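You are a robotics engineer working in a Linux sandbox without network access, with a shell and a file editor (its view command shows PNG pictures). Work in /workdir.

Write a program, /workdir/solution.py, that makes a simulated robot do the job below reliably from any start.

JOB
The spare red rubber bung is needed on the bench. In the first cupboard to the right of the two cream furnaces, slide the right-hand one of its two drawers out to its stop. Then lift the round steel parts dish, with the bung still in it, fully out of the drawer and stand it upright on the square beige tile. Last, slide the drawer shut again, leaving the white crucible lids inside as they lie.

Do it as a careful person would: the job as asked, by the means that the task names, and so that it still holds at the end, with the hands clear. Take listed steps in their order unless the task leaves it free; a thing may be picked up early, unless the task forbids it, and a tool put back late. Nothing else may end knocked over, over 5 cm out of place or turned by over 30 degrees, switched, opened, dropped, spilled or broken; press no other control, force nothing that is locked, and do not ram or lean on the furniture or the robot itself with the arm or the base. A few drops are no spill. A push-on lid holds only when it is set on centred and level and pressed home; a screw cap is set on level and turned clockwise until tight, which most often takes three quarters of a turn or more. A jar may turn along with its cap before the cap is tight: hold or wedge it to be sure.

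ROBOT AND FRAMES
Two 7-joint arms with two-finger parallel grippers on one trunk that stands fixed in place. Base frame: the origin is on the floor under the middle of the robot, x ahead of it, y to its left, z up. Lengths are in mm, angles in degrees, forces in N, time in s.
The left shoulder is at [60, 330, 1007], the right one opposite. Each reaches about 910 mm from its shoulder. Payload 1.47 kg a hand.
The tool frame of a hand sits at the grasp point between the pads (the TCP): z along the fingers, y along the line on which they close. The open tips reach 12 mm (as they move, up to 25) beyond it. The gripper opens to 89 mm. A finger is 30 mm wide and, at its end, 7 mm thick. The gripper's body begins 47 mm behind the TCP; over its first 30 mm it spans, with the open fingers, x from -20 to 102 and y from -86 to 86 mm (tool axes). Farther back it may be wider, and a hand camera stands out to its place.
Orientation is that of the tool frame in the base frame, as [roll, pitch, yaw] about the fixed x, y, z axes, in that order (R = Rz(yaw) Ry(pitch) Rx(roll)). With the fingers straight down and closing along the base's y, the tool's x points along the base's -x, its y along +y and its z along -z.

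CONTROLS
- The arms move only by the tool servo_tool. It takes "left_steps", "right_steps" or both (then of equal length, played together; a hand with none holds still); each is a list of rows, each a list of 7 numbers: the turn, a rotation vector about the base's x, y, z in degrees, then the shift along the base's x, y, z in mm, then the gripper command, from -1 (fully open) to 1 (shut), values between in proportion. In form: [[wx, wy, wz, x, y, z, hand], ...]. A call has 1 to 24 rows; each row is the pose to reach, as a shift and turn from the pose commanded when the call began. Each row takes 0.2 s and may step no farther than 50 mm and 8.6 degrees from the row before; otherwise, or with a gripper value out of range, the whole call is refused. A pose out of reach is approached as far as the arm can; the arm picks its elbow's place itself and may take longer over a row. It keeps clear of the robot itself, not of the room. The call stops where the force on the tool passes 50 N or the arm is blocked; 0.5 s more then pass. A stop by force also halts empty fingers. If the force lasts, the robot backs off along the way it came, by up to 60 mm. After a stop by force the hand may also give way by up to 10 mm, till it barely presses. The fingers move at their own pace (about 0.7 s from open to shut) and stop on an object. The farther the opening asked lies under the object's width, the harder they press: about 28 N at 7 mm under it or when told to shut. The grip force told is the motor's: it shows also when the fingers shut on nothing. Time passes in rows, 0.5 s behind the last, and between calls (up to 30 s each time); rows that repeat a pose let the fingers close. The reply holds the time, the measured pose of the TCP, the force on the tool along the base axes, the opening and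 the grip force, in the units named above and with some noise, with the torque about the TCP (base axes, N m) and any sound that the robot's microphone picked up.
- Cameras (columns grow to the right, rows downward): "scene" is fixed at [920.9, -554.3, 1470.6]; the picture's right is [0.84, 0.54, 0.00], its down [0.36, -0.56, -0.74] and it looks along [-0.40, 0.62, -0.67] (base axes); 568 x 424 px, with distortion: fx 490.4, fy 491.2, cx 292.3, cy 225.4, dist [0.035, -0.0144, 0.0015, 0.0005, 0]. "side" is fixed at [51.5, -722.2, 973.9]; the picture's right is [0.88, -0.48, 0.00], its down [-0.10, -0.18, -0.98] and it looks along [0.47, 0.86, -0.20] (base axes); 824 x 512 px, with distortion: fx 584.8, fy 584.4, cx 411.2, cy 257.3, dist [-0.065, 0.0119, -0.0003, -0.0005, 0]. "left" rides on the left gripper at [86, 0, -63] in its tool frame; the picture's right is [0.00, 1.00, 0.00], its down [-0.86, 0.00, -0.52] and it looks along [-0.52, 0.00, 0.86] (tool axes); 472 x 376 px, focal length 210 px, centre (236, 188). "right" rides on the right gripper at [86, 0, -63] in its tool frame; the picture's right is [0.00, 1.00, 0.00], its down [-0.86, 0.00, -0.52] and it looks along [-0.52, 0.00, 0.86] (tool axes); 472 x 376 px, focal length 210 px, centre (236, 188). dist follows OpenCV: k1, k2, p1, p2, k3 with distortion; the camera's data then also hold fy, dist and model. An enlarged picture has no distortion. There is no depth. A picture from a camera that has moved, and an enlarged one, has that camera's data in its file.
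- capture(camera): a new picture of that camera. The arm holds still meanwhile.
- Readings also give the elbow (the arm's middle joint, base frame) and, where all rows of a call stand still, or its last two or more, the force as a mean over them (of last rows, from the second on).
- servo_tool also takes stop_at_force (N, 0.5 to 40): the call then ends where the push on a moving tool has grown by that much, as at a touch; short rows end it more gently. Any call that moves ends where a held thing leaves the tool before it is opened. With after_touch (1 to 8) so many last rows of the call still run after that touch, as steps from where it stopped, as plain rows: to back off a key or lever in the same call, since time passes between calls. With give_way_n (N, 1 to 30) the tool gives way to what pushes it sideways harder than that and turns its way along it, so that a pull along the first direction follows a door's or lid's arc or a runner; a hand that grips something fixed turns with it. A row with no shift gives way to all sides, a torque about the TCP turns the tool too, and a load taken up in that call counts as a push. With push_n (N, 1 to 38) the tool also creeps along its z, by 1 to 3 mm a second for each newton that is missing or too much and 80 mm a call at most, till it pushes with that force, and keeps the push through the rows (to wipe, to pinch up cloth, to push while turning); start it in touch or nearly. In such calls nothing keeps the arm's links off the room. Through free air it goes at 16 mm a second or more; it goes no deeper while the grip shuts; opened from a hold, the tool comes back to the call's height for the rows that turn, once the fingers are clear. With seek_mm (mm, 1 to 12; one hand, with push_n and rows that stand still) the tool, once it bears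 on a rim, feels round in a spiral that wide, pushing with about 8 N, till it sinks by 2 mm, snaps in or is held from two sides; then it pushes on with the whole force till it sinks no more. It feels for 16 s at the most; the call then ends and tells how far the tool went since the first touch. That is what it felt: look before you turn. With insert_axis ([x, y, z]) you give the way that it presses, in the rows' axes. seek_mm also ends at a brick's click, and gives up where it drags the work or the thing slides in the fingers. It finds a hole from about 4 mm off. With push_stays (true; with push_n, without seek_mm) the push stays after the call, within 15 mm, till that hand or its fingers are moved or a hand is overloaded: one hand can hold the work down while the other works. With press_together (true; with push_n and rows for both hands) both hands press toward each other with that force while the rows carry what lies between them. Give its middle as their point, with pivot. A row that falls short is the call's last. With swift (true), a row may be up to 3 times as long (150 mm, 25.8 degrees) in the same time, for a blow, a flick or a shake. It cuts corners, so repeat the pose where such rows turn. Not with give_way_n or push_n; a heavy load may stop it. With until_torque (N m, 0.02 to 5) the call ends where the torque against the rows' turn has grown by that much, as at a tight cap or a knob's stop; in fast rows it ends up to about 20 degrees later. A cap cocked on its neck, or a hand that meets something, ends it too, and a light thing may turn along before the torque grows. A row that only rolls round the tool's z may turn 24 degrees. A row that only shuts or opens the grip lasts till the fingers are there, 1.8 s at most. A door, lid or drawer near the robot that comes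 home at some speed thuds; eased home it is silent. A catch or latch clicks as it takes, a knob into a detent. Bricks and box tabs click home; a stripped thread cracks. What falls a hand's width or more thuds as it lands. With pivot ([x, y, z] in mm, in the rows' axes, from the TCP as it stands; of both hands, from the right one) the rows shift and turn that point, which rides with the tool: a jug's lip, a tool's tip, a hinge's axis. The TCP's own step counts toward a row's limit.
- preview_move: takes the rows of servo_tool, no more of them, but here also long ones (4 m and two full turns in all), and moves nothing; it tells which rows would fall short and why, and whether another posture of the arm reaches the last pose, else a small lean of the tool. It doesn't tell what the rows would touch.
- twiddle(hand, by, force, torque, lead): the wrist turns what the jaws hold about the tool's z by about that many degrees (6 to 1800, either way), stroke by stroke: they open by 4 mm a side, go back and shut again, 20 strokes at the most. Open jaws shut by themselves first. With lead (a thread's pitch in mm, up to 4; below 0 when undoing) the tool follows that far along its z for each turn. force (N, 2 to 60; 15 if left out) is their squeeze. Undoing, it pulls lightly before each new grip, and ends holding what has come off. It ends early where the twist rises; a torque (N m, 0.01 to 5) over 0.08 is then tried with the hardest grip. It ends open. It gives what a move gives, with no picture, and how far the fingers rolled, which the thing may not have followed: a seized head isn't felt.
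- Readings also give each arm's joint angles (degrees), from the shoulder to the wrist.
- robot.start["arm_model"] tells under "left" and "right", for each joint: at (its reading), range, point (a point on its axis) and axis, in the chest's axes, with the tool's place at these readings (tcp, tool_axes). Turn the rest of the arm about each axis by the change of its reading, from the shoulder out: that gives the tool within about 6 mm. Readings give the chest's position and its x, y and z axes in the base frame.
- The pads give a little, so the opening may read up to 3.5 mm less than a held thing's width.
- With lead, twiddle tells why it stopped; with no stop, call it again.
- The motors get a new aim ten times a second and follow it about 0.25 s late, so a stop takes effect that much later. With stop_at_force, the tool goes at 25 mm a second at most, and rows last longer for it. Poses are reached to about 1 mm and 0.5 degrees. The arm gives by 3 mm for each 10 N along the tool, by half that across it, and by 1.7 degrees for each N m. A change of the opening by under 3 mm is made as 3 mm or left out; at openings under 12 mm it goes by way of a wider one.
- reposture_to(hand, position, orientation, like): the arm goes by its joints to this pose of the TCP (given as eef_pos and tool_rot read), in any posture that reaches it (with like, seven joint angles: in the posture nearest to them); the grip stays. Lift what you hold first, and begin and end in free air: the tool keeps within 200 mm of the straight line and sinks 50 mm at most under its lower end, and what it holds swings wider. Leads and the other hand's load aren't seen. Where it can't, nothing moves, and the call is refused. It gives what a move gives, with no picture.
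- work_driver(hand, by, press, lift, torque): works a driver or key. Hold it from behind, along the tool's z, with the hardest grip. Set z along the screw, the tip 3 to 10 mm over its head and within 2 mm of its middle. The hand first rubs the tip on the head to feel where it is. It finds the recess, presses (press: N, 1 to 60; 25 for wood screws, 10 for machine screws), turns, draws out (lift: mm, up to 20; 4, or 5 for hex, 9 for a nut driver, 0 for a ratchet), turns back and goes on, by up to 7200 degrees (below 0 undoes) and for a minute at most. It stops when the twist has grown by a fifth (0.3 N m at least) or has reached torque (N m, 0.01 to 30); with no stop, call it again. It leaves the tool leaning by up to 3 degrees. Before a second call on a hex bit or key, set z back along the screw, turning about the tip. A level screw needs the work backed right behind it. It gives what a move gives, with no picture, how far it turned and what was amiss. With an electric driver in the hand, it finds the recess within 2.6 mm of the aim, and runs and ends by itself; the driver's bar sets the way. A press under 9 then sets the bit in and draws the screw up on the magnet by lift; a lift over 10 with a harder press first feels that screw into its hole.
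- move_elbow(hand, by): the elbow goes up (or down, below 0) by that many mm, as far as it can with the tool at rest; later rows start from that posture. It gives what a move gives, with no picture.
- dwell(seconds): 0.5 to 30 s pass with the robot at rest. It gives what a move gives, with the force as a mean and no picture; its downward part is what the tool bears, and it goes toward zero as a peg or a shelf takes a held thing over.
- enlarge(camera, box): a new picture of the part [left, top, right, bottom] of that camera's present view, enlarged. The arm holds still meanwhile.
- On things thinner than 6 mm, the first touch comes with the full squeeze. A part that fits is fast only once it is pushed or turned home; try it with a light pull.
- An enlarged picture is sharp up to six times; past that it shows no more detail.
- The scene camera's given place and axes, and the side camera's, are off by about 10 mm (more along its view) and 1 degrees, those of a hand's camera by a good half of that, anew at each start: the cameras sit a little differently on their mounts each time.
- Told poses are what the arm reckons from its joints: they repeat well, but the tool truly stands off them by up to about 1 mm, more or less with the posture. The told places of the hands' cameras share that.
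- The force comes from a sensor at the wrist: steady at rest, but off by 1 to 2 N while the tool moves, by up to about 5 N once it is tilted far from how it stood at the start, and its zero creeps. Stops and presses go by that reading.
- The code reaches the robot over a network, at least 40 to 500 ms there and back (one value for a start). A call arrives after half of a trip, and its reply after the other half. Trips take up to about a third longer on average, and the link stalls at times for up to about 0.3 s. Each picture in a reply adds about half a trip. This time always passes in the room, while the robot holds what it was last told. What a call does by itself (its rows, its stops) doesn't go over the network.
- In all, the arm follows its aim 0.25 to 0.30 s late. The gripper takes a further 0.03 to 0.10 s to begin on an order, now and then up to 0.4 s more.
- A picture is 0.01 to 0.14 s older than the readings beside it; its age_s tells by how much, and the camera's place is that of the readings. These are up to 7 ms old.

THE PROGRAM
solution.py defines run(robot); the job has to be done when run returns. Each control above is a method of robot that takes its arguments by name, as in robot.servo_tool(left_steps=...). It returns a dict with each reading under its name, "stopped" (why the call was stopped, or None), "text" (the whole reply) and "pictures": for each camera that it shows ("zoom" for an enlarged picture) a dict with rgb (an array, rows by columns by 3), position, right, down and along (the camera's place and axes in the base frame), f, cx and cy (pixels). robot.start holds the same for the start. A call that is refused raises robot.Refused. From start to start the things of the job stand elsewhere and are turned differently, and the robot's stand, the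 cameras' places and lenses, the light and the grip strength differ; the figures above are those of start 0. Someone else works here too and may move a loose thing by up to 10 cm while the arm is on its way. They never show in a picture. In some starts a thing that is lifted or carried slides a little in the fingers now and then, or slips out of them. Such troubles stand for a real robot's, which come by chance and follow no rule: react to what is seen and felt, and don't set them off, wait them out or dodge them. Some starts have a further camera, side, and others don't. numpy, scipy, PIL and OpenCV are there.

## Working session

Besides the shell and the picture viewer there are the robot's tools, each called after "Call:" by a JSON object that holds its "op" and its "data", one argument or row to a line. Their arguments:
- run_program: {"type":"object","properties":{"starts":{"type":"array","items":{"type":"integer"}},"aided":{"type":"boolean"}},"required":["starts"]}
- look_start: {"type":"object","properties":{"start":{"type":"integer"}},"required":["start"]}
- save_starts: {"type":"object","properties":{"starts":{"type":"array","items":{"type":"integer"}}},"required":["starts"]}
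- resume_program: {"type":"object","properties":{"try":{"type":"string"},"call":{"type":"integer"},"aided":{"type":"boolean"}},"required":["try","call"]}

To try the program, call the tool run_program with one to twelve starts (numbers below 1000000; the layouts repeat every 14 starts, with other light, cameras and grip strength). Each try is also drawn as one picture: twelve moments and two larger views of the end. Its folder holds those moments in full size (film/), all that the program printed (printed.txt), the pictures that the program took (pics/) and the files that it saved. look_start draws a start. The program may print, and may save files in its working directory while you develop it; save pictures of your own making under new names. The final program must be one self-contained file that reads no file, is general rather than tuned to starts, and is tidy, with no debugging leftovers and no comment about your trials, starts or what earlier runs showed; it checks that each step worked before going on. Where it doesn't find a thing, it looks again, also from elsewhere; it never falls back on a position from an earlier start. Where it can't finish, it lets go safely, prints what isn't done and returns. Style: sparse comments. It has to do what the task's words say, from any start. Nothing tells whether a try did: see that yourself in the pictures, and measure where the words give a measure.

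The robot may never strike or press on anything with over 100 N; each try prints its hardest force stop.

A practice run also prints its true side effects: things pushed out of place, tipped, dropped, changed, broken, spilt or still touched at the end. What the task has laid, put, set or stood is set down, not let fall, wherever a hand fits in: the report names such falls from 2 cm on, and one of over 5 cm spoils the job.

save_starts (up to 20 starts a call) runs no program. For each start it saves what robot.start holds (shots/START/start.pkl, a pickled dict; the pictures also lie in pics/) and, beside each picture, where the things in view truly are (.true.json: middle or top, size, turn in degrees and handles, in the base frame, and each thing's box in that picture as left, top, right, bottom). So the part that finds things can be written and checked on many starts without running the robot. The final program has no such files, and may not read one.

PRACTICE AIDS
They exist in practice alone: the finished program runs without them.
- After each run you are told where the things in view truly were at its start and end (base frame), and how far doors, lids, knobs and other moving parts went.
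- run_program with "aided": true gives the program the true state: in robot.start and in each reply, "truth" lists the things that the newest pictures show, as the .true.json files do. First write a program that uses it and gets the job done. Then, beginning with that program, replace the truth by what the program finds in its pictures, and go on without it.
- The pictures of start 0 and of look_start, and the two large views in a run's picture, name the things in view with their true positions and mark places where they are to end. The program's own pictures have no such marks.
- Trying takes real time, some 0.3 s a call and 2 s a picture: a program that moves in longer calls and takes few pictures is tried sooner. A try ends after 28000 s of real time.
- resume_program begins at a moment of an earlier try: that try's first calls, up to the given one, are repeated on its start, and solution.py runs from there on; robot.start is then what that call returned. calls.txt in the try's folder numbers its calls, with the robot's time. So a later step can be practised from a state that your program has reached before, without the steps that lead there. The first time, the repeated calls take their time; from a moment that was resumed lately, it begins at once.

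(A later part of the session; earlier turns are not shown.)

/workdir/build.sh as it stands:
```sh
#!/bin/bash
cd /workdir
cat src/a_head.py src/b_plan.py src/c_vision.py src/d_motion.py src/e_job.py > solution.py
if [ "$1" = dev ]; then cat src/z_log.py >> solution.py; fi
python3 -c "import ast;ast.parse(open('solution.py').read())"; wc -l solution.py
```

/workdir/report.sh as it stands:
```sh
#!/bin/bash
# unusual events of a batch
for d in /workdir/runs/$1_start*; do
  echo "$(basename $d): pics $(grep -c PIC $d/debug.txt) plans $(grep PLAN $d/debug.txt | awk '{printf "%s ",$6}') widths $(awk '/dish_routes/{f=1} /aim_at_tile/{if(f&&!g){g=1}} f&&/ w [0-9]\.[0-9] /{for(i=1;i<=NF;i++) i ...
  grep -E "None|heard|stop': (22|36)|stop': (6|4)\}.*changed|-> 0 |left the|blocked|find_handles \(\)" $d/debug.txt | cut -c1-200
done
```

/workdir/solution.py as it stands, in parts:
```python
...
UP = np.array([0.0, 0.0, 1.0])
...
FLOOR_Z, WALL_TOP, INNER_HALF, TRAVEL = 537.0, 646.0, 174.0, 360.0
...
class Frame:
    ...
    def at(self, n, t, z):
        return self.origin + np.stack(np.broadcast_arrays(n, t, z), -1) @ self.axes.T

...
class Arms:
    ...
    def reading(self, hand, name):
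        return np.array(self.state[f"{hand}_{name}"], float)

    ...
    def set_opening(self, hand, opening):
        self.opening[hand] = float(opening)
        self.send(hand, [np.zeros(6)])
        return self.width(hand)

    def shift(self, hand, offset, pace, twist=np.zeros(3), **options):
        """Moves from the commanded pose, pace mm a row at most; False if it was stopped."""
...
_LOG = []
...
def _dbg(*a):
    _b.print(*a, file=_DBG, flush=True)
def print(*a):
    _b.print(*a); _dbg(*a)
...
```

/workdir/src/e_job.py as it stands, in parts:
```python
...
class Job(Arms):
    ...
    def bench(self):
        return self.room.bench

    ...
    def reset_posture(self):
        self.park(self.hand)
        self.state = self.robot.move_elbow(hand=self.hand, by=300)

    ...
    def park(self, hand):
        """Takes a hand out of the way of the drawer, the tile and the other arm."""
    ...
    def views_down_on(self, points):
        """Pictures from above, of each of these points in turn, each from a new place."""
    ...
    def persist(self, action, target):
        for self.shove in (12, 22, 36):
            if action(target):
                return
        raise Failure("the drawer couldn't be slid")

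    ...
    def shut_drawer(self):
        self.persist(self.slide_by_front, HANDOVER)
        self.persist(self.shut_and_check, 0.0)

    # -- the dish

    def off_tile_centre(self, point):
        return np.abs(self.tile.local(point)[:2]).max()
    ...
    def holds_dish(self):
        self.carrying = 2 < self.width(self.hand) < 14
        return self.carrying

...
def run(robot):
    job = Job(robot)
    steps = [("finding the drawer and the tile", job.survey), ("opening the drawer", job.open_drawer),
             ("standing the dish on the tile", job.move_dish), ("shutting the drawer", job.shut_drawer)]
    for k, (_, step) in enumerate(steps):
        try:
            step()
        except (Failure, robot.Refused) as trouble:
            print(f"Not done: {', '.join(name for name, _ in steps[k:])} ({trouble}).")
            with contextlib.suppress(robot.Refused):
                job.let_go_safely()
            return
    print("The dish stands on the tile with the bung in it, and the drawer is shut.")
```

Call:
{"op": "run_program", "data": {
  "starts": [200,201,202,203,204,205,206,207,208,209,210,211]
}}

```text
start 200: the program ran to its end; ended at 152 s after 68 calls; force stops 0; side effects: none; picture: runs/011_start200/film.png
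truly, at the start (base frame, mm): right furnace right drawer middle [785.0, 169.0, 576.0], slid to 0.0 (shut 0.0, open 360.0); cooling tile middle [919.0, 337.0, 794.0], turned 40.0 degrees; right furnace latch middle [236.0, 545.0, 1066.0], turned to -0.0 degrees (shut 0.0, open 120.0)
truly, at the end (base frame, mm): right furnace right drawer middle [785.0, 169.0, 576.0], slid to 0.0 (shut 0.0, open 360.0); steel weighing dish middle [918.0, 338.0, 817.0], turned 101.0 degrees; cooling tile middle [919.0, 337.0, 794.0], turned 40.0 degrees; right furnace cupboard right door middle [675.0, 68.0, 298.0], turned to 0.0 degrees (shut 0.0, open 105.0)
truly, parts that move: right furnace right drawer slides from 0 (shut) to 360 (open) mm: 0 at the start, 0 to 360 on the way, 0 at the end; right furnace latch turns from 0 (shut) to 120 (open) degrees: -0 at the start, -0 to -0 on the way, -0 at the end; right furnace cupboard right door turns from 0 (shut) to 105 (open) degrees: 0 at the start, 0 to 0 on the way, 0 at the end; right furnace left drawer slides from 0 (shut) to 360 (open) mm: 0 at the start, 0 to 0 on the way, 0 at the end
The dish stands on the tile with the bung in it, and the drawer is shut.

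start 201: the program ran to its end; ended at 132 s after 67 calls; force stops 0; side effects: none; picture: runs/011_start201/film.png
truly, at the start (base frame, mm): right furnace right drawer middle [825.0, 64.0, 576.0], slid to 0.0 (shut 0.0, open 360.0); cooling tile middle [743.0, 56.0, 794.0], turned 162.0 degrees
truly, at the end (base frame, mm): right furnace right drawer middle [825.0, 64.0, 576.0], slid to 0.0 (shut 0.0, open 360.0); steel weighing dish middle [744.0, 61.0, 817.0], turned 67.0 degrees; cooling tile middle [743.0, 56.0, 794.0], turned 162.0 degrees; rubber bung middle [743.0, 60.0, 817.0], turned 66.0 degrees; right furnace cupboard right door middle [676.0, 71.0, 298.0], turned to 0.0 degrees (shut 0.0, open 105.0)
truly, parts that move: right furnace right drawer slides from 0 (shut) to 360 (open) mm: 0 at the start, 0 to 360 on the way, 0 at the end; right furnace cupboard right door turns from 0 (shut) to 105 (open) degrees: 0 at the start, 0 to 0 on the way, 0 at the end; right furnace left drawer slides from 0 (shut) to 360 (open) mm: 0 at the start, 0 to 0 on the way, 0 at the end
The dish stands on the tile with the bung in it, and the drawer is shut.

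start 202: the program ran to its end; ended at 153 s after 71 calls; force stops 0; side effects: none; picture: runs/011_start202/film.png
truly, at the start (base frame, mm): right furnace right drawer middle [629.0, -608.0, 576.0], slid to 0.0 (shut 0.0, open 360.0); cooling tile middle [685.0, -544.0, 794.0], turned -63.0 degrees
truly, at the end (base frame, mm): right furnace right drawer middle [629.0, -608.0, 576.0], slid to -0.0 (shut 0.0, open 360.0); steel weighing dish middle [683.0, -547.0, 817.0], turned -161.0 degrees; cooling tile middle [685.0, -544.0, 794.0], turned -63.0 degrees; rubber bung middle [685.0, -547.0, 817.0], turned -165.0 degrees; right furnace cupboard right door middle [528.0, -498.0, 298.0], turned to 0.0 degrees (shut 0.0, open 105.0)
truly, parts that move: right furnace right drawer slides from 0 (shut) to 360 (open) mm: 0 at the start, 0 to 360 on the way, -0 at the end; right furnace cupboard right door turns from 0 (shut) to 105 (open) degrees: 0 at the start, 0 to 0 on the way, 0 at the end; right furnace left drawer slides from 0 (shut) to 360 (open) mm: 0 at the start, 0 to 0 on the way, 0 at the end
The dish stands on the tile with the bung in it, and the drawer is shut.

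start 203: the program ran to its end; ended at 145 s after 71 calls; force stops 0; side effects: none; picture: runs/011_start203/film.png
truly, at the start (base frame, mm): right furnace right drawer middle [785.0, 169.0, 576.0], slid to 0.0 (shut 0.0, open 360.0); cooling tile middle [885.0, 369.0, 794.0], turned 72.0 degrees; right furnace latch middle [236.0, 545.0, 1066.0], turned to -0.0 degrees (shut 0.0, open 120.0)
truly, at the end (base frame, mm): right furnace right drawer middle [785.0, 169.0, 576.0], slid to 0.0 (shut 0.0, open 360.0); steel weighing dish middle [893.0, 379.0, 817.0], turned 125.0 degrees; cooling tile middle [885.0, 369.0, 794.0], turned 72.0 degrees; right furnace cupboard right door middle [675.0, 68.0, 298.0], turned to 0.0 degrees (shut 0.0, open 105.0)
truly, parts that move: right furnace right drawer slides from 0 (shut) to 360 (open) mm: 0 at the start, 0 to 360 on the way, 0 at the end; right furnace latch turns from 0 (shut) to 120 (open) degrees: -0 at the start, -0 to -0 on the way, -0 at the end; right furnace cupboard right door turns from 0 (shut) to 105 (open) degrees: 0 at the start, 0 to 0 on the way, 0 at the end; right furnace left drawer slides from 0 (shut) to 360 (open) mm: 0 at the start, 0 to 0 on the way, 0 at the end
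The dish stands on the tile with the bung in it, and the drawer is shut.

start 204: the program ran to its end; ended at 140 s after 69 calls; force stops 0; side effects: none; picture: runs/011_start204/film.png
truly, at the start (base frame, mm): right furnace right drawer middle [785.0, 169.0, 576.0], slid to 0.0 (shut 0.0, open 360.0); cooling tile middle [875.0, 286.0, 794.0], turned -101.0 degrees; right furnace latch middle [236.0, 545.0, 1066.0], turned to -0.0 degrees (shut 0.0, open 120.0)
truly, at the end (base frame, mm): right furnace right drawer middle [785.0, 169.0, 576.0], slid to -0.0 (shut 0.0, open 360.0); steel weighing dish middle [877.0, 289.0, 817.0], turned 116.0 degrees; cooling tile middle [875.0, 286.0, 794.0], turned -101.0 degrees; right furnace cupboard right door middle [675.0, 68.0, 298.0], turned to 0.0 degrees (shut 0.0, open 105.0); rubber bung middle [876.0, 288.0, 817.0], turned 115.0 degrees
truly, parts that move: right furnace right drawer slides from 0 (shut) to 360 (open) mm: 0 at the start, 0 to 360 on the way, -0 at the end; right furnace latch turns from 0 (shut) to 120 (open) degrees: -0 at the start, -0 to -0 on the way, -0 at the end; right furnace cupboard right door turns from 0 (shut) to 105 (open) degrees: 0 at the start, 0 to 0 on the way, 0 at the end; right furnace left drawer slides from 0 (shut) to 360 (open) mm: 0 at the start, 0 to 0 on the way, 0 at the end
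The dish stands on the tile with the bung in it, and the drawer is shut.

start 205: the program ran to its end; ended at 137 s after 68 calls; force stops 0; side effects: none; picture: runs/011_start205/film.png
truly, at the start (base frame, mm): right furnace right drawer middle [785.0, 169.0, 576.0], slid to 0.0 (shut 0.0, open 360.0); cooling tile middle [775.0, 334.0, 794.0], turned 58.0 degrees; right furnace latch middle [236.0, 545.0, 1066.0], turned to -0.0 degrees (shut 0.0, open 120.0)
truly, at the end (base frame, mm): right furnace right drawer middle [785.0, 169.0, 576.0], slid to 0.0 (shut 0.0, open 360.0); steel weighing dish middle [781.0, 337.0, 817.0], turned 120.0 degrees; cooling tile middle [775.0, 334.0, 794.0], turned 58.0 degrees; right furnace cupboard right door middle [675.0, 68.0, 298.0], turned to 0.0 degrees (shut 0.0, open 105.0); rubber bung middle [787.0, 337.0, 817.0], turned 119.0 degrees
truly, parts that move: right furnace right drawer slides from 0 (shut) to 360 (open) mm: 0 at the start, 0 to 360 on the way, 0 at the end; right furnace latch turns from 0 (shut) to 120 (open) degrees: -0 at the start, -0 to -0 on the way, -0 at the end; right furnace cupboard right door turns from 0 (shut) to 105 (open) degrees: 0 at the start, 0 to 0 on the way, 0 at the end; right furnace left drawer slides from 0 (shut) to 360 (open) mm: 0 at the start, 0 to 0 on the way, 0 at the end
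The dish stands on the tile with the bung in it, and the drawer is shut.

start 206: the program ran to its end; ended at 140 s after 72 calls; force stops 0; side effects: none; picture: runs/011_start206/film.png
truly, at the start (base frame, mm): right furnace right drawer middle [715.0, 240.0, 576.0], slid to 0.0 (shut 0.0, open 360.0); cooling tile middle [701.0, 450.0, 794.0], turned -170.0 degrees
truly, at the end (base frame, mm): right furnace right drawer middle [715.0, 240.0, 576.0], slid to 0.0 (shut 0.0, open 360.0); steel weighing dish middle [703.0, 454.0, 817.0], turned 136.0 degrees; cooling tile middle [701.0, 450.0, 794.0], turned -170.0 degrees; right furnace cupboard right door middle [605.0, 139.0, 298.0], turned to 0.0 degrees (shut 0.0, open 105.0)
truly, parts that move: right furnace right drawer slides from 0 (shut) to 360 (open) mm: 0 at the start, 0 to 360 on the way, 0 at the end; right furnace cupboard right door turns from 0 (shut) to 105 (open) degrees: 0 at the start, 0 to 0 on the way, 0 at the end; right furnace left drawer slides from 0 (shut) to 360 (open) mm: 0 at the start, 0 to 0 on the way, 0 at the end
The dish stands on the tile with the bung in it, and the drawer is shut.

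start 207: the program ran to its end; ended at 141 s after 69 calls; force stops 0; side effects: none; picture: runs/011_start207/film.png
truly, at the start (base frame, mm): right furnace right drawer middle [825.0, 14.0, 576.0], slid to 0.0 (shut 0.0, open 360.0); cooling tile middle [890.0, 148.0, 794.0], turned -25.0 degrees
truly, at the end (base frame, mm): right furnace right drawer middle [825.0, 14.0, 576.0], slid to 0.0 (shut 0.0, open 360.0); steel weighing dish middle [880.0, 155.0, 817.0], turned 99.0 degrees; cooling tile middle [890.0, 148.0, 794.0], turned -25.0 degrees; right furnace cupboard right door middle [676.0, 21.0, 298.0], turned to 0.0 degrees (shut 0.0, open 105.0); rubber bung middle [880.0, 154.0, 817.0], turned 100.0 degrees
truly, parts that move: right furnace right drawer slides from 0 (shut) to 360 (open) mm: 0 at the start, 0 to 360 on the way, 0 at the end; right furnace cupboard right door turns from 0 (shut) to 105 (open) degrees: 0 at the start, 0 to 0 on the way, 0 at the end; right furnace left drawer slides from 0 (shut) to 360 (open) mm: 0 at the start, 0 to 0 on the way, 0 at the end
The dish stands on the tile with the bung in it, and the drawer is shut.

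start 208: the program ran to its end; ended at 160 s after 70 calls; force stops 0; side effects: none; picture: runs/011_start208/film.png
truly, at the start (base frame, mm): right furnace right drawer middle [775.0, 64.0, 576.0], slid to 0.0 (shut 0.0, open 360.0); cooling tile middle [739.0, 183.0, 794.0], turned -67.0 degrees
truly, at the end (base frame, mm): right furnace right drawer middle [775.0, 64.0, 576.0], slid to 0.0 (shut 0.0, open 360.0); steel weighing dish middle [743.0, 185.0, 817.0], turned 68.0 degrees; cooling tile middle [739.0, 183.0, 794.0], turned -67.0 degrees; rubber bung middle [743.0, 183.0, 817.0], turned 68.0 degrees; right furnace cupboard right door middle [626.0, 71.0, 298.0], turned to 0.0 degrees (shut 0.0, open 105.0)
truly, parts that move: right furnace right drawer slides from 0 (shut) to 360 (open) mm: 0 at the start, 0 to 360 on the way, 0 at the end; right furnace cupboard right door turns from 0 (shut) to 105 (open) degrees: 0 at the start, 0 to 0 on the way, 0 at the end; right furnace left drawer slides from 0 (shut) to 360 (open) mm: 0 at the start, 0 to 0 on the way, 0 at the end
The dish stands on the tile with the bung in it, and the drawer is shut.

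start 209: the program ran to its end; ended at 138 s after 68 calls; force stops 0; side effects: none; picture: runs/011_start209/film.png
truly, at the start (base frame, mm): right furnace right drawer middle [875.0, 64.0, 576.0], slid to 0.0 (shut 0.0, open 360.0); cooling tile middle [909.0, 185.0, 794.0], turned 36.0 degrees
truly, at the end (base frame, mm): right furnace right drawer middle [875.0, 64.0, 576.0], slid to 0.0 (shut 0.0, open 360.0); steel weighing dish middle [911.0, 188.0, 817.0], turned 106.0 degrees; cooling tile middle [909.0, 185.0, 794.0], turned 36.0 degrees; rubber bung middle [911.0, 185.0, 817.0], turned 103.0 degrees; right furnace cupboard right door middle [726.0, 71.0, 298.0], turned to 0.0 degrees (shut 0.0, open 105.0)
truly, parts that move: right furnace right drawer slides from 0 (shut) to 360 (open) mm: 0 at the start, 0 to 360 on the way, 0 at the end; right furnace cupboard right door turns from 0 (shut) to 105 (open) degrees: 0 at the start, 0 to 0 on the way, 0 at the end; right furnace left drawer slides from 0 (shut) to 360 (open) mm: 0 at the start, 0 to 0 on the way, 0 at the end
The dish stands on the tile with the bung in it, and the drawer is shut.

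start 210: the program ran to its end; ended at 151 s after 69 calls; force stops 0; side effects: none; picture: runs/011_start210/film.png
truly, at the start (base frame, mm): right furnace right drawer middle [785.0, 169.0, 576.0], slid to 0.0 (shut 0.0, open 360.0); cooling tile middle [810.0, 414.0, 794.0], turned 13.0 degrees; right furnace latch middle [236.0, 545.0, 1066.0], turned to -0.0 degrees (shut 0.0, open 120.0)
truly, at the end (base frame, mm): right furnace right drawer middle [785.0, 169.0, 576.0], slid to 0.0 (shut 0.0, open 360.0); steel weighing dish middle [810.0, 419.0, 817.0], turned 158.0 degrees; cooling tile middle [810.0, 414.0, 794.0], turned 13.0 degrees; right furnace cupboard right door middle [675.0, 68.0, 298.0], turned to 0.0 degrees (shut 0.0, open 105.0)
truly, parts that move: right furnace right drawer slides from 0 (shut) to 360 (open) mm: 0 at the start, 0 to 360 on the way, 0 at the end; right furnace latch turns from 0 (shut) to 120 (open) degrees: -0 at the start, -0 to -0 on the way, -0 at the end; right furnace cupboard right door turns from 0 (shut) to 105 (open) degrees: 0 at the start, 0 to 0 on the way, 0 at the end; right furnace left drawer slides from 0 (shut) to 360 (open) mm: 0 at the start, 0 to 0 on the way, 0 at the end
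The dish stands on the tile with the bung in it, and the drawer is shut.

start 211: the program ran to its end; ended at 151 s after 70 calls; force stops 0; side effects: none; picture: runs/011_start211/film.png
truly, at the start (base frame, mm): right furnace right drawer middle [785.0, 169.0, 576.0], slid to 0.0 (shut 0.0, open 360.0); cooling tile middle [937.0, 295.0, 794.0], turned 14.0 degrees; right furnace latch middle [236.0, 545.0, 1066.0], turned to -0.0 degrees (shut 0.0, open 120.0)
truly, at the end (base frame, mm): right furnace right drawer middle [785.0, 169.0, 576.0], slid to 0.0 (shut 0.0, open 360.0); steel weighing dish middle [942.0, 293.0, 817.0], turned 130.0 degrees; cooling tile middle [937.0, 295.0, 794.0], turned 14.0 degrees; right furnace cupboard right door middle [675.0, 68.0, 298.0], turned to 0.0 degrees (shut 0.0, open 105.0)
truly, parts that move: right furnace right drawer slides from 0 (shut) to 360 (open) mm: 0 at the start, 0 to 360 on the way, 0 at the end; right furnace latch turns from 0 (shut) to 120 (open) degrees: -0 at the start, -0 to -0 on the way, -0 at the end; right furnace cupboard right door turns from 0 (shut) to 105 (open) degrees: 0 at the start, 0 to 0 on the way, 0 at the end; right furnace left drawer slides from 0 (shut) to 360 (open) mm: 0 at the start, 0 to 0 on the way, 0 at the end
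The dish stands on the tile with the bung in it, and the drawer is shut.
```

```bash
cd /workdir && ./report.sh 011; sed -n '/take_dish/,/search_dish/p' runs/011_start207/debug.txt | cut -c1-170;  sed -n '/take_dish/,/search_dish/p' runs/011_start203/debug.txt | cut -c1-170
```

```text
011_start200: pics 9 plans 40 60 78 36 1 54 1 103 44 107 1 6 13 63 1 42 1  widths 9.2->9.2
011_start201: pics 9 plans 48 48 78 39 1 81 1 119 51 271 1 7 46 81 1 55 1  widths 5.9->5.6
011_start202: pics 9 plans 34 11 64 14 1 20 1 99 21 78 1 7 83 15 1 36 1  widths 7.2->5.5
011_start203: pics 9 plans 44 63 52 36 1 54 1 100 68 163 1 6 22 49 1 45 1  widths 8.0->6.0
011_start204: pics 9 plans 28 45 78 35 1 56 1 102 68 171 1 6 31 50 1 42 1  widths 8.1->7.8
011_start205: pics 9 plans 16 23 78 36 1 55 1 101 32 190 1 8 49 47 1 46 1  widths 7.6->7.3
011_start206: pics 9 plans 24 44 70 43 1 18 1 120 54 235 1 8 84 32 1 55 1  widths 6.7->6.1
011_start207: pics 9 plans 48 46 78 40 1 47 1 116 42 93 1 4 31 49 1 50 1  widths 7.2->6.8
011_start208: pics 9 plans 48 48 78 30 1 66 1 124 38 189 1 7 66 64 1 50 1  widths 8.4->8.4
  81.7 l 9 {'stop': 4} [364.8, -0.2, 578.5] F [0.5, 0.1, 0.8] w 19.5 0.1 q [ 36  51   9 121  28  12 -35] the force on the tool changed   
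011_start209: pics 9 plans 38 42 78 34 1 44 1 109 61 128 1 6 32 68 1 60 1  widths 9.2->9.2
011_start210: pics 9 plans 26 33 78 36 1 55 1 100 27 150 1 8 38 47 1 46 1  widths 8.0->8.0
  141.8 l 13  [646.2, 29.5, 600.4] F [10.8, 6.6, 0.3] w 21.6 28.1 q [ 50  77 -17  67 -43  45  34]  ['heard:thud'] ['heard: thud']
011_start211: pics 10 plans 39 51 78 36 1 20 1 99 44 108 1 4 4 22 61 1 42 1  widths 9.8->8.2
  142.6 l 13  [645.6, 29.2, 600.2] F [11.0, 3.7, 0.1] w 21.4 27.9 q [ 58  81 -31  68 -24  41  26]  ['heard:thud'] ['heard: thud']
  PIC 4 ['take_dish', 'bring_dish', 'move_dish'] lens [-5.  -0.6  4.9] 0.83 
    SEE fit_rim [443.5 -75.8 537. ]
  73.3 l 1  [485.5, -55.0, 609.9] F [-0.2, 0.1, 0.2] w 21.6 0.1 q [ 39  55   0 101  72  24 -96]   
  75.8 l 9 {'stop': 4} [478.9, -57.4, 576.6] F [-0.1, 0.0, -0.2] w 21.6 0.1 q [  37   60    3   98   76   21 -101]   
  77.0 l 1  [478.9, -57.7, 577.2] F [-0.1, -0.6, 1.5] w 7.2 24.2 q [  37   60    3   98   76   21 -100]   
  78.3 l 3  [478.2, -57.4, 596.6] F [-0.6, 0.2, -0.9] w 6.8 25.4 q [ 38  57   3 101  75  22 -99]   
  81.0 l 10  [478.9, -57.2, 875.2] F [0.4, -0.4, -0.5] w 6.8 24.7 q [ 47  18 -11 115  44  41 -63]   
  84.8 l 15  [854.0, 177.0, 875.1] F [0.0, -0.1, -0.5] w 6.8 24.6 q [ 31  67 -42  49  40  47  28]   
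  PIC 5 ['aim_at_tile', 'bring_dish', 'move_dish'] lens [-5.  -0.6  4.9] 0.83 
    SEE find_tile Frame([891.2 150. ] 64.0)
  PLAN left aim_at_tile 8 -> 4 
  86.3 l 1  [856.6, 185.2, 874.1] F [-0.2, 0.0, -0.7] w 6.8 24.8 q [ 29  68 -42  47  40  48  29]   
  90.8 l 24 {'stop': 3} [857.0, 185.0, 841.7] F [0.2, -0.1, 0.1] w 6.8 24.8 q [ 29  70 -41  48  40  45  28] the force on the tool changed   
  92.0 l 1  [857.0, 185.1, 841.9] F [0.1, 0.0, 0.2] w 22.0 0.0 q [ 29  70 -41  48  40  45  29]   
  93.7 l 5  [853.8, 192.4, 874.6] F [0.1, 0.1, -0.2] w 22.0 0.1 q [ 30  66 -41  50  39  47  28]   
  94.8 l 2  [853.1, 193.7, 915.3] F [-0.5, 0.6, -0.4] w 22.0 0.0 q [ 29  64 -42  48  37  51  29]   
  PLAN left view_from 216 -> 31 
  97.0 l 5  [789.2, 150.5, 989.9] F [0.2, -0.6, -0.2] w 88.8 0.0 q [ 52  41 -45  90  34  18  -4]   
  PIC 6 ['view_from', 'views_down_on', 'search_dish'] lens [-5.  -0.6  4.9] 0.83 
  PIC 4 ['take_dish', 'bring_dish', 'move_dish'] lens [-1.6  5.5 -4.8] 0.76 
    SEE fit_rim [ 582.6 -162.3  537. ]
  75.4 l 1  [602.0, -119.0, 609.8] F [0.5, 0.0, 0.1] w 22.0 0.0 q [30 70 11 81  5  3 -1]   
  78.0 l 9 {'stop': 4} [597.4, -125.1, 577.1] F [0.4, -0.1, 0.1] w 21.6 0.0 q [31 76 12 77  5  1 -2]   
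  79.0 l 1  [598.5, -125.1, 578.1] F [0.4, -0.9, 1.5] w 8.0 27.2 q [30 76 12 76  5  2 -2]   
  80.2 l 3  [597.9, -124.8, 596.9] F [0.4, -0.1, -0.4] w 7.6 28.2 q [30 73 12 80  5  2 -1]   
  82.9 l 10  [598.4, -125.1, 874.5] F [0.0, 0.2, -0.6] w 6.0 26.8 q [30 36 11 94  6 24  5]   
  87.4 l 19  [846.4, 385.7, 874.6] F [-0.4, 0.5, -0.6] w 5.6 26.9 q [  9  55 -20  64  14  36  36]   
  PIC 5 ['aim_at_tile', 'bring_dish', 'move_dish'] lens [-1.6  5.5 -4.8] 0.76 
    SEE find_tile Frame([886.2 371.8] 72.0)
  PLAN left aim_at_tile 8 -> 6 
  88.8 l 1  [856.1, 398.1, 875.3] F [-0.2, 0.1, -0.8] w 5.6 27.3 q [  7  58 -20  56  14  40  37]   
  92.2 l 24 {'stop': 3} [856.4, 397.9, 853.1] F [-0.2, 0.4, 0.0] w 5.6 26.8 q [  6  60 -19  57  14  38  37] the force on the tool changed   
  93.8 l 14 {'stop': 5} [855.8, 398.4, 852.2] F [-0.6, 0.4, 0.6] w 5.6 27.1 q [  6  60 -19  58  14  37  36] the force on the tool changed   
  96.0 l 14 {'stop': 8} [856.8, 399.2, 849.2] F [0.0, 0.1, 1.2] w 6.0 26.9 q [  6  60 -19  57  14  37  37] the force on the tool changed   
  97.0 l 1  [856.0, 398.0, 848.6] F [-0.2, 0.0, 0.1] w 22.0 0.0 q [  7  60 -19  58  14  37  37]   
  98.7 l 5  [851.0, 403.8, 881.8] F [-0.1, 0.2, -0.1] w 22.0 0.0 q [  7  56 -19  59  14  39  36]   
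  99.9 l 2  [850.3, 403.8, 921.8] F [-0.3, -0.3, 0.1] w 22.0 0.1 q [  6  54 -20  56  13  44  37]   
  PLAN left view_from 216 -> 22 
  101.8 l 4  [809.6, 328.0, 989.8] F [-1.0, -0.1, 0.2] w 88.8 0.0 q [ 33  39 -39  86  -8  25  45]   
  PIC 6 ['view_from', 'views_down_on', 'search_dish'] lens [-1.6  5.5 -4.8] 0.76 
```

```bash
cd /workdir && python3 - <<'E'
p='src/e_job.py'; s=open(p).read()
s=s.replace('''        self.persist(self.shut_and_check, 0.0)
''','''        self.persist(self.shut_and_check, 0.0)

    def withdraw(self):
        self.park(self.hand)
''')
s=s.replace('''    steps = [("finding the drawer and the tile", job.survey), ("opening the drawer", job.open_drawer),
             ("standing the dish on the tile", job.move_dish), ("shutting the drawer", job.shut_drawer)]
''','''    steps = [("finding the drawer and the tile", job.survey),
             ("opening the drawer", job.open_drawer),
             ("standing the dish on the tile", job.move_dish),
             ("shutting the drawer", job.shut_drawer),
             ("drawing the hand back", job.withdraw)]
''')
open(p,'w').write(s)
E
./build.sh dev; cat >> solution.py <<'E'

# ======== injected tests
_gl = Job.glances
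def _gl2(self):
    g = _gl(self); next(g); next(g)
    yield from g
Job.glances = _gl2
_od = Job.open_drawer
def _od2(self):
    self.reset_posture(); _dbg('ELBOW', self.state['text'][:200], self.reading(self.hand, 'joint angles')); _od(self)
Job.open_drawer = _od2
_carry = Job.carry
_n = [0]
def _carry2(self, pose, pace=30):
    _n[0] += 1
    if _n[0] == 2:
        self.shift(self.hand, 15 * UP, 7); self.set_opening(self.hand, 20); self.shift(self.hand, 15 * UP, 7); self.set_opening(self.hand, 0)
        return self.holds_dish()
    return _carry(self, pose, pace)
Job.carry = _carry2
_wd = Job.withdraw
def _lids(e): return sorted(tuple(x['centre']) + (x.get('turn'),) for x in e['truth'] if 'lid' in x['name'])
def _wd2(self):
    _wd(self); _od(self); next(self.views_down_on([self.bench.at(220 - self.out, 0, FLOOR_Z)]))
    print('lids before', _lids([e for e in _LOG if 'search_dish' in e['who']][0])); print('lids after ', _lids(_LOG[-1]))
Job.withdraw = _wd2
E
```

```text
1084 solution.py
```

Call:
{"op": "run_program", "data": {
  "starts": [210,6,5],
  "aided": true
}}

```text
start 210: the program ran to its end; ended at 257 s after 125 calls; force stops 0; side effects: none; picture: runs/012_start210/film.png
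truly, at the start (base frame, mm): right furnace right drawer middle [785.0, 169.0, 576.0], slid to 0.0 (shut 0.0, open 360.0); cooling tile middle [810.0, 414.0, 794.0], turned 13.0 degrees; right furnace latch middle [236.0, 545.0, 1066.0], turned to -0.0 degrees (shut 0.0, open 120.0)
truly, at the end (base frame, mm): right furnace right drawer middle [531.0, -85.0, 576.0], slid to 360.0 (shut 0.0, open 360.0); steel weighing dish middle [810.0, 420.0, 817.0], turned 157.0 degrees; cooling tile middle [810.0, 414.0, 794.0], turned 13.0 degrees; crucible lid middle [625.0, -47.0, 543.0], turned -47.0 degrees; crucible lid middle [499.0, -61.0, 543.0], turned -58.0 degrees; crucible lid middle [569.0, 10.0, 543.0], turned -32.0 degrees; crucible lid middle [688.0, -110.0, 543.0], turned -48.0 degrees; crucible lid middle [429.0, -131.0, 543.0], turned -52.0 degrees; crucible lid middle [439.0, -1.0, 543.0], turned -52.0 degrees; crucible lid middle [511.0, 74.0, 543.0], turned -53.0 degrees; crucible lid middle [702.0, 23.0, 543.0], turned -39.0 degrees; crucible lid middle [637.0, 79.0, 543.0], turned 45.0 degrees; crucible lid middle [760.0, -38.0, 543.0], turned -54.0 degrees; crucible lid middle [367.0, -70.0, 543.0], turned -32.0 degrees; crucible lid middle [581.0, 138.0, 543.0], turned -58.0 degrees
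truly, parts that move: right furnace right drawer slides from 0 (shut) to 360 (open) mm: 0 at the start, 0 to 360 on the way, 360 at the end; right furnace latch turns from 0 (shut) to 120 (open) degrees: -0 at the start, -0 to -0 on the way, -0 at the end; right furnace door turns from 0 (shut) to 110 (open) degrees: 0 at the start, 0 to 0 on the way, 0 at the end; right furnace cupboard right door turns from 0 (shut) to 105 (open) degrees: 0 at the start, 0 to 0 on the way, 0 at the end; right furnace left drawer slides from 0 (shut) to 360 (open) mm: 0 at the start, 0 to 0 on the way, 0 at the end
lids before [(367.0, -70.0, 543.0, None), (429.0, -132.0, 543.0, None), (439.0, -1.0, 543.0, None), (499.0, -62.0, 543.0, None), (511.0, 73.0, 543.0, None), (569.0, 10.0, 543.0, None), (581.0, 138.0, 543.0, None), (625.0, -47.0, 543.0, None), (637.0, 78.0, 543.0, None), (687.0, -110.0, 543.0, None), (702.0, 23.0, 543.0, None), (759.0, -38.0, 543.0, None)]
lids after  [(367.0, -70.0, 543.0, None), (429.0, -131.0, 543.0, None), (439.0, -1.0, 543.0, None), (499.0, -61.0, 543.0, None), (511.0, 74.0, 543.0, None), (569.0, 10.0, 543.0, None), (581.0, 138.0, 543.0, None), (625.0, -47.0, 543.0, None), (637.0, 79.0, 543.0, None), (688.0, -110.0, 543.0, None), (702.0, 23.0, 543.0, None), (760.0, -38.0, 543.0, None)]
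The dish stands on the tile with the bung in it, and the drawer is shut.

start 6: the program ran to its end; ended at 255 s after 123 calls; force stops 0; side effects: none; picture: runs/012_start6/film.png
truly, at the start (base frame, mm): right furnace right drawer middle [629.0, -608.0, 576.0], slid to 0.0 (shut 0.0, open 360.0); cooling tile middle [685.0, -544.0, 794.0], turned -63.0 degrees
truly, at the end (base frame, mm): right furnace right drawer middle [375.0, -354.0, 576.0], slid to 360.0 (shut 0.0, open 360.0); steel weighing dish middle [684.0, -550.0, 817.0], turned -168.0 degrees; cooling tile middle [685.0, -544.0, 794.0], turned -63.0 degrees; crucible lid middle [402.0, -325.0, 543.0], turned -148.0 degrees; crucible lid middle [474.0, -395.0, 543.0], turned -122.0 degrees; crucible lid middle [416.0, -451.0, 543.0], turned -137.0 degrees; crucible lid middle [463.0, -266.0, 543.0], turned -142.0 degrees; crucible lid middle [536.0, -337.0, 543.0], turned -143.0 degrees; crucible lid middle [332.0, -255.0, 543.0], turned -142.0 degrees; crucible lid middle [394.0, -194.0, 543.0], turned -122.0 degrees; crucible lid middle [541.0, -463.0, 543.0], turned -45.0 degrees; rubber bung middle [685.0, -548.0, 817.0], turned -165.0 degrees; crucible lid middle [353.0, -514.0, 543.0], turned -138.0 degrees; crucible lid middle [486.0, -528.0, 543.0], turned -128.0 degrees; crucible lid middle [602.0, -407.0, 543.0], turned -148.0 degrees; crucible lid middle [425.0, -586.0, 543.0], turned -144.0 degrees
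truly, parts that move: right furnace right drawer slides from 0 (shut) to 360 (open) mm: 0 at the start, 0 to 360 on the way, 360 at the end; right furnace latch turns from 0 (shut) to 120 (open) degrees: -0 at the start, -0 to -0 on the way, -0 at the end; right furnace cupboard right door turns from 0 (shut) to 105 (open) degrees: 0 at the start, 0 to 0 on the way, 0 at the end; right furnace left drawer slides from 0 (shut) to 360 (open) mm: 0 at the start, 0 to 0 on the way, 0 at the end
lids before [(332.0, -255.0, 543.0, None), (353.0, -514.0, 543.0, None), (393.0, -194.0, 543.0, None), (402.0, -325.0, 543.0, None), (416.0, -451.0, 543.0, None), (425.0, -585.0, 543.0, None), (463.0, -266.0, 543.0, None), (473.0, -395.0, 543.0, None), (486.0, -528.0, 543.0, None), (536.0, -337.0, 543.0, None), (541.0, -463.0, 543.0, None), (601.0, -407.0, 543.0, None)]
lids after  [(332.0, -255.0, 543.0, None), (353.0, -514.0, 543.0, None), (394.0, -194.0, 543.0, None), (402.0, -325.0, 543.0, None), (416.0, -451.0, 543.0, None), (425.0, -586.0, 543.0, None), (463.0, -266.0, 543.0, None), (474.0, -395.0, 543.0, None), (486.0, -528.0, 543.0, None), (536.0, -337.0, 543.0, None), (541.0, -463.0, 543.0, None), (602.0, -407.0, 543.0, None)]
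The dish stands on the tile with the bung in it, and the drawer is shut.

start 5: the program ran to its end; ended at 247 s after 123 calls; force stops 0; side effects: none; picture: runs/012_start5/film.png
truly, at the start (base frame, mm): right furnace right drawer middle [825.0, 64.0, 576.0], slid to 0.0 (shut 0.0, open 360.0); cooling tile middle [743.0, 56.0, 794.0], turned 162.0 degrees
truly, at the end (base frame, mm): right furnace right drawer middle [465.0, 64.0, 576.0], slid to 360.0 (shut 0.0, open 360.0); steel weighing dish middle [744.0, 59.0, 817.0], turned 38.0 degrees; cooling tile middle [743.0, 56.0, 794.0], turned 162.0 degrees; rubber bung middle [749.0, 49.0, 817.0], turned 42.0 degrees; crucible lid middle [531.0, 104.0, 543.0], turned -103.0 degrees; crucible lid middle [432.0, 104.0, 543.0], turned -98.0 degrees; crucible lid middle [631.0, 25.0, 543.0], turned -92.0 degrees; crucible lid middle [631.0, 105.0, 543.0], turned -77.0 degrees; crucible lid middle [532.0, 189.0, 543.0], turned -97.0 degrees; crucible lid middle [432.0, 191.0, 543.0], turned -77.0 degrees; crucible lid middle [630.0, -64.0, 543.0], turned -93.0 degrees; crucible lid middle [634.0, 191.0, 543.0], turned -98.0 degrees; crucible lid middle [734.0, 20.0, 543.0], turned -83.0 degrees; crucible lid middle [727.0, 105.0, 543.0], turned 0.0 degrees; crucible lid middle [731.0, -64.0, 543.0], turned -99.0 degrees; crucible lid middle [730.0, 187.0, 543.0], turned -103.0 degrees
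truly, parts that move: right furnace right drawer slides from 0 (shut) to 360 (open) mm: 0 at the start, 0 to 360 on the way, 360 at the end; right furnace cupboard right door turns from 0 (shut) to 105 (open) degrees: 0 at the start, 0 to 0 on the way, 0 at the end; right furnace left drawer slides from 0 (shut) to 360 (open) mm: 0 at the start, 0 to 0 on the way, 0 at the end
lids before [(431.0, 104.0, 543.0, None), (431.0, 191.0, 543.0, None), (530.0, 104.0, 543.0, None), (531.0, 189.0, 543.0, None), (629.0, -64.0, 543.0, None), (630.0, 25.0, 543.0, None), (630.0, 105.0, 543.0, None), (633.0, 191.0, 543.0, None), (726.0, 105.0, 543.0, None), (729.0, 187.0, 543.0, None), (730.0, -64.0, 543.0, None), (734.0, 20.0, 543.0, None)]
lids after  [(432.0, 104.0, 543.0, None), (432.0, 191.0, 543.0, None), (531.0, 104.0, 543.0, None), (532.0, 189.0, 543.0, None), (630.0, -64.0, 543.0, None), (631.0, 25.0, 543.0, None), (631.0, 105.0, 543.0, None), (634.0, 191.0, 543.0, None), (727.0, 105.0, 543.0, None), (730.0, 187.0, 543.0, None), (731.0, -64.0, 543.0, None), (734.0, 20.0, 543.0, None)]
The dish stands on the tile with the bung in it, and the drawer is shut.
```

```bash
cd /workdir && ./report.sh 012; grep -A3 ELBOW runs/012_start5/debug.txt | cut -c1-150 | head -5; sed -n '/dish_routes/,/aim_at_tile/p' runs/012_start5/debug.txt | cut -c1-210 | head -60
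```

```text
012_start210: pics 17 plans 26 29 84 20 44 1 57 1 101 26 132 1 79 19 103 1 7 27 46 1 48 1 25 41 1 56 1 99  widths 7.6->8.0
  91.3 l 9 {'stop': 4} [548.9, -174.3, 578.1] F [0.3, 0.9, 1.9] w 22.4 0.2 q [ 35  76  10  77 -25   1  32] the force on the tool changed   
  184.0 l 13  [646.6, 28.6, 600.7] F [10.4, 5.4, 0.4] w 21.6 27.8 q [ 46  76 -11  67 -50  48  36]  ['heard:thud'] ['heard: thud']
lids before [(367.0, -70.0, 543.0, None), (429.0, -132.0, 543.0, None), (439.0, -1.0, 543.0, None), (499.0, -62.0, 543.0, None), (511.0, 73.0, 543.0, None), (569.0, 10.0, 543.0, None), (581.0, 138.0, 
lids after  [(367.0, -70.0, 543.0, None), (429.0, -131.0, 543.0, None), (439.0, -1.0, 543.0, None), (499.0, -61.0, 543.0, None), (511.0, 74.0, 543.0, None), (569.0, 10.0, 543.0, None), (581.0, 138.0, 
012_start5: pics 17 plans 38 44 84 78 7 1 38 1 116 66 278 1 123 81 280 1 7 52 76 1 54 1 114 29 1 95 1 116  widths 6.3->5.7
lids before [(431.0, 104.0, 543.0, None), (431.0, 191.0, 543.0, None), (530.0, 104.0, 543.0, None), (531.0, 189.0, 543.0, None), (629.0, -64.0, 543.0, None), (630.0, 25.0, 543.0, None), (630.0, 105.0,
lids after  [(432.0, 104.0, 543.0, None), (432.0, 191.0, 543.0, None), (531.0, 104.0, 543.0, None), (532.0, 189.0, 543.0, None), (630.0, -64.0, 543.0, None), (631.0, 25.0, 543.0, None), (631.0, 105.0,
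012_start6: pics 17 plans 21 18 62 58 25 1 12 1 100 21 70 1 52 10 37 1 7 83 16 1 36 1 52 23 1 22 1 103  widths 7.2->6.7
lids before [(332.0, -255.0, 543.0, None), (353.0, -514.0, 543.0, None), (393.0, -194.0, 543.0, None), (402.0, -325.0, 543.0, None), (416.0, -451.0, 543.0, None), (425.0, -585.0, 543.0, None), (463.0,
lids after  [(332.0, -255.0, 543.0, None), (353.0, -514.0, 543.0, None), (394.0, -194.0, 543.0, None), (402.0, -325.0, 543.0, None), (416.0, -451.0, 543.0, None), (425.0, -586.0, 543.0, None), (463.0,
ELBOW t: 26.5
left_eef_pos: [60.4, 660.2, 1060.0]
left_tool_rot: [-180.0, -0.1, -90.1]
left_wrist_force: [0.3, 0.1, 0.1]
  PLAN left dish_routes 324 -> 66 0
  PLAN left approach 322 -> 278 0
  84.3 l 1  [489.0, 37.8, 860.4] F [0.0, 0.1, 0.0] w 88.8 0.0 q [ 19  17  16 114  -6  50 -51]   
  86.6 l 8  [475.0, 13.1, 860.1] F [0.1, 0.1, 0.2] w 19.5 0.0 q [ 20  17  13 115  13  48  -5]   
  PLAN left approach 1 -> 1 
  88.9 l 8  [475.0, 12.2, 605.8] F [-0.1, 0.0, 0.3] w 19.5 0.2 q [ 22  52  12 110  11  19 -11]   
  PIC 8 ['take_dish', 'bring_dish', 'move_dish'] lens [-4.8 -1.5  2.4] 0.78 [('dish', [452.0, -25.0, 554.0], 0), ('tile', [743.0, 56.0, 794.0], 0), ('bung', [451.0, -25.0, 554.0], 0)]
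    SEE fit_rim [452.8 -26.5 537. ]
  90.1 l 1  [475.4, 13.9, 606.0] F [0.0, 0.1, 0.2] w 19.5 0.0 q [ 22  52  12 110  11  19 -11]   
  92.6 l 9 {'stop': 4} [472.7, 7.0, 572.6] F [0.0, -0.1, 0.2] w 19.5 0.0 q [ 23  58  12 106  11  17 -11]   
  93.7 l 1  [473.5, 5.9, 574.7] F [0.0, 0.0, 3.0] w 6.3 27.4 q [ 23  58  12 106  11  17 -11]   
  95.0 l 3  [472.0, 7.2, 592.7] F [-0.1, 0.1, -0.5] w 6.0 27.2 q [ 23  54  12 108  11  18 -10]   
  95.9 l 1  [473.8, 5.7, 594.9] F [-0.2, -0.1, -0.2] w 6.0 27.4 q [ 22  54  13 108  11  18 -11]   
  97.2 l 3  [473.3, 6.1, 610.2] F [0.1, 0.1, -0.4] w 6.0 27.4 q [ 22  52  13 110  11  19 -10]   
  98.3 l 1  [473.6, 6.0, 610.4] F [0.1, 0.0, 0.1] w 20.1 0.1 q [ 22  52  13 110  11  19 -10]   
  99.6 l 3  [473.4, 6.4, 625.0] F [0.0, -0.2, 0.2] w 20.1 0.2 q [ 22  49  13 111  11  20 -10]   
  101.1 l 1  [473.7, 6.2, 625.2] F [0.1, -0.3, 0.3] w 0.0 22.8 q [ 22  49  13 111  11  20 -10]   
  102.2 l 1  [473.7, 6.2, 625.2] F [0.0, -0.2, 0.2] w 20.1 0.1 q [ 22  49  13 111  11  20 -10]   
  103.9 l 5  [477.9, 13.2, 658.1] F [-0.1, -0.3, 0.1] w 20.1 0.1 q [ 21  44  13 113  11  24 -10]   
  105.0 l 2  [477.2, 13.1, 697.8] F [-0.1, 0.0, 0.2] w 20.1 0.0 q [ 20  38  14 115  11  28  -9]   
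  PLAN left view_from 216 -> 123 
  106.6 l 3  [477.7, 13.1, 800.3] F [-0.2, 0.0, 0.0] w 20.1 0.1 q [ 19  24  15 116  12  40  -7]   
  108.5 l 5  [466.4, -50.4, 827.8] F [0.2, -0.2, 0.2] w 88.8 0.0 q [ 30  27  14 106  -8  48 -11]   
  PIC 9 ['view_from', 'views_down_on', 'search_dish'] lens [-4.8 -1.5  2.4] 0.78 [('dish', [460.0, -21.0, 554.0], 0), ('tile', [743.0, 56.0, 794.0], 0), ('bung', [458.0, -31.0, 554.0], 0)]
    SEE fit_rim [458.6 -23.  537. ]
    SEE find_dish ([458.6 -23.  537. ], [458.4 -35.6 537. ])
  PLAN left dish_routes 324 -> 81 0
  PLAN left approach 315 -> 280 0
  111.2 l 1  [466.5, -49.8, 859.4] F [-0.1, -0.2, -0.1] w 88.8 0.1 q [ 30  24  15 105  -7  52 -12]   
  112.9 l 5  [482.4, 17.8, 860.9] F [0.1, -0.2, 0.1] w 19.5 0.0 q [ 19  18  14 114  12  49  -6]   
  PLAN left approach 1 -> 1 
  115.4 l 8  [481.6, 16.9, 605.5] F [-0.1, -0.3, 0.3] w 19.5 0.1 q [ 23  52  11 109  13  20 -12]   
  PIC 10 ['take_dish', 'bring_dish', 'move_dish'] lens [-4.8 -1.5  2.4] 0.78 [('dish', [460.0, -21.0, 554.0], 0), ('tile', [743.0, 56.0, 794.0], 0), ('bung', [458.0, -31.0, 554.0], 0)]
    SEE fit_rim [459.6 -21.8 537. ]
  116.5 l 1  [482.4, 18.4, 607.0] F [0.0, -0.3, 0.2] w 19.5 0.0 q [ 23  52  11 110  13  19 -12]   
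  119.1 l 9 {'stop': 4} [479.5, 12.4, 572.2] F [0.0, -0.2, 0.3] w 19.5 0.0 q [ 23  58  11 106  12  17 -13]   
  120.4 l 1  [480.0, 11.1, 574.3] F [-0.6, 0.3, 3.3] w 6.0 26.6 q [ 22  58  12 106  13  17 -13]   
  121.7 l 3  [479.0, 12.2, 592.4] F [0.1, -0.1, -0.3] w 5.7 27.0 q [ 23  55  12 108  13  18 -12]   
  124.4 l 10  [480.2, 11.3, 871.2] F [0.1, -0.2, -0.5] w 5.7 27.4 q [ 20  17  13 113  13  50  -6]   
  126.9 l 9  [731.4, 96.8, 871.2] F [0.5, 0.2, -0.3] w 5.7 27.0 q [15 52  1 58 12 66 20]   
  PIC 11 ['aim_at_tile', 'bring_dish', 'move_dish'] lens [-4.8 -1.5  2.4] 0.78 [('dish', [738.0, 61.0, 849.0], 4), ('tile', [743.0, 56.0, 794.0], 0), ('bung', [743.0, 51.0, 848.0], 4)]
```

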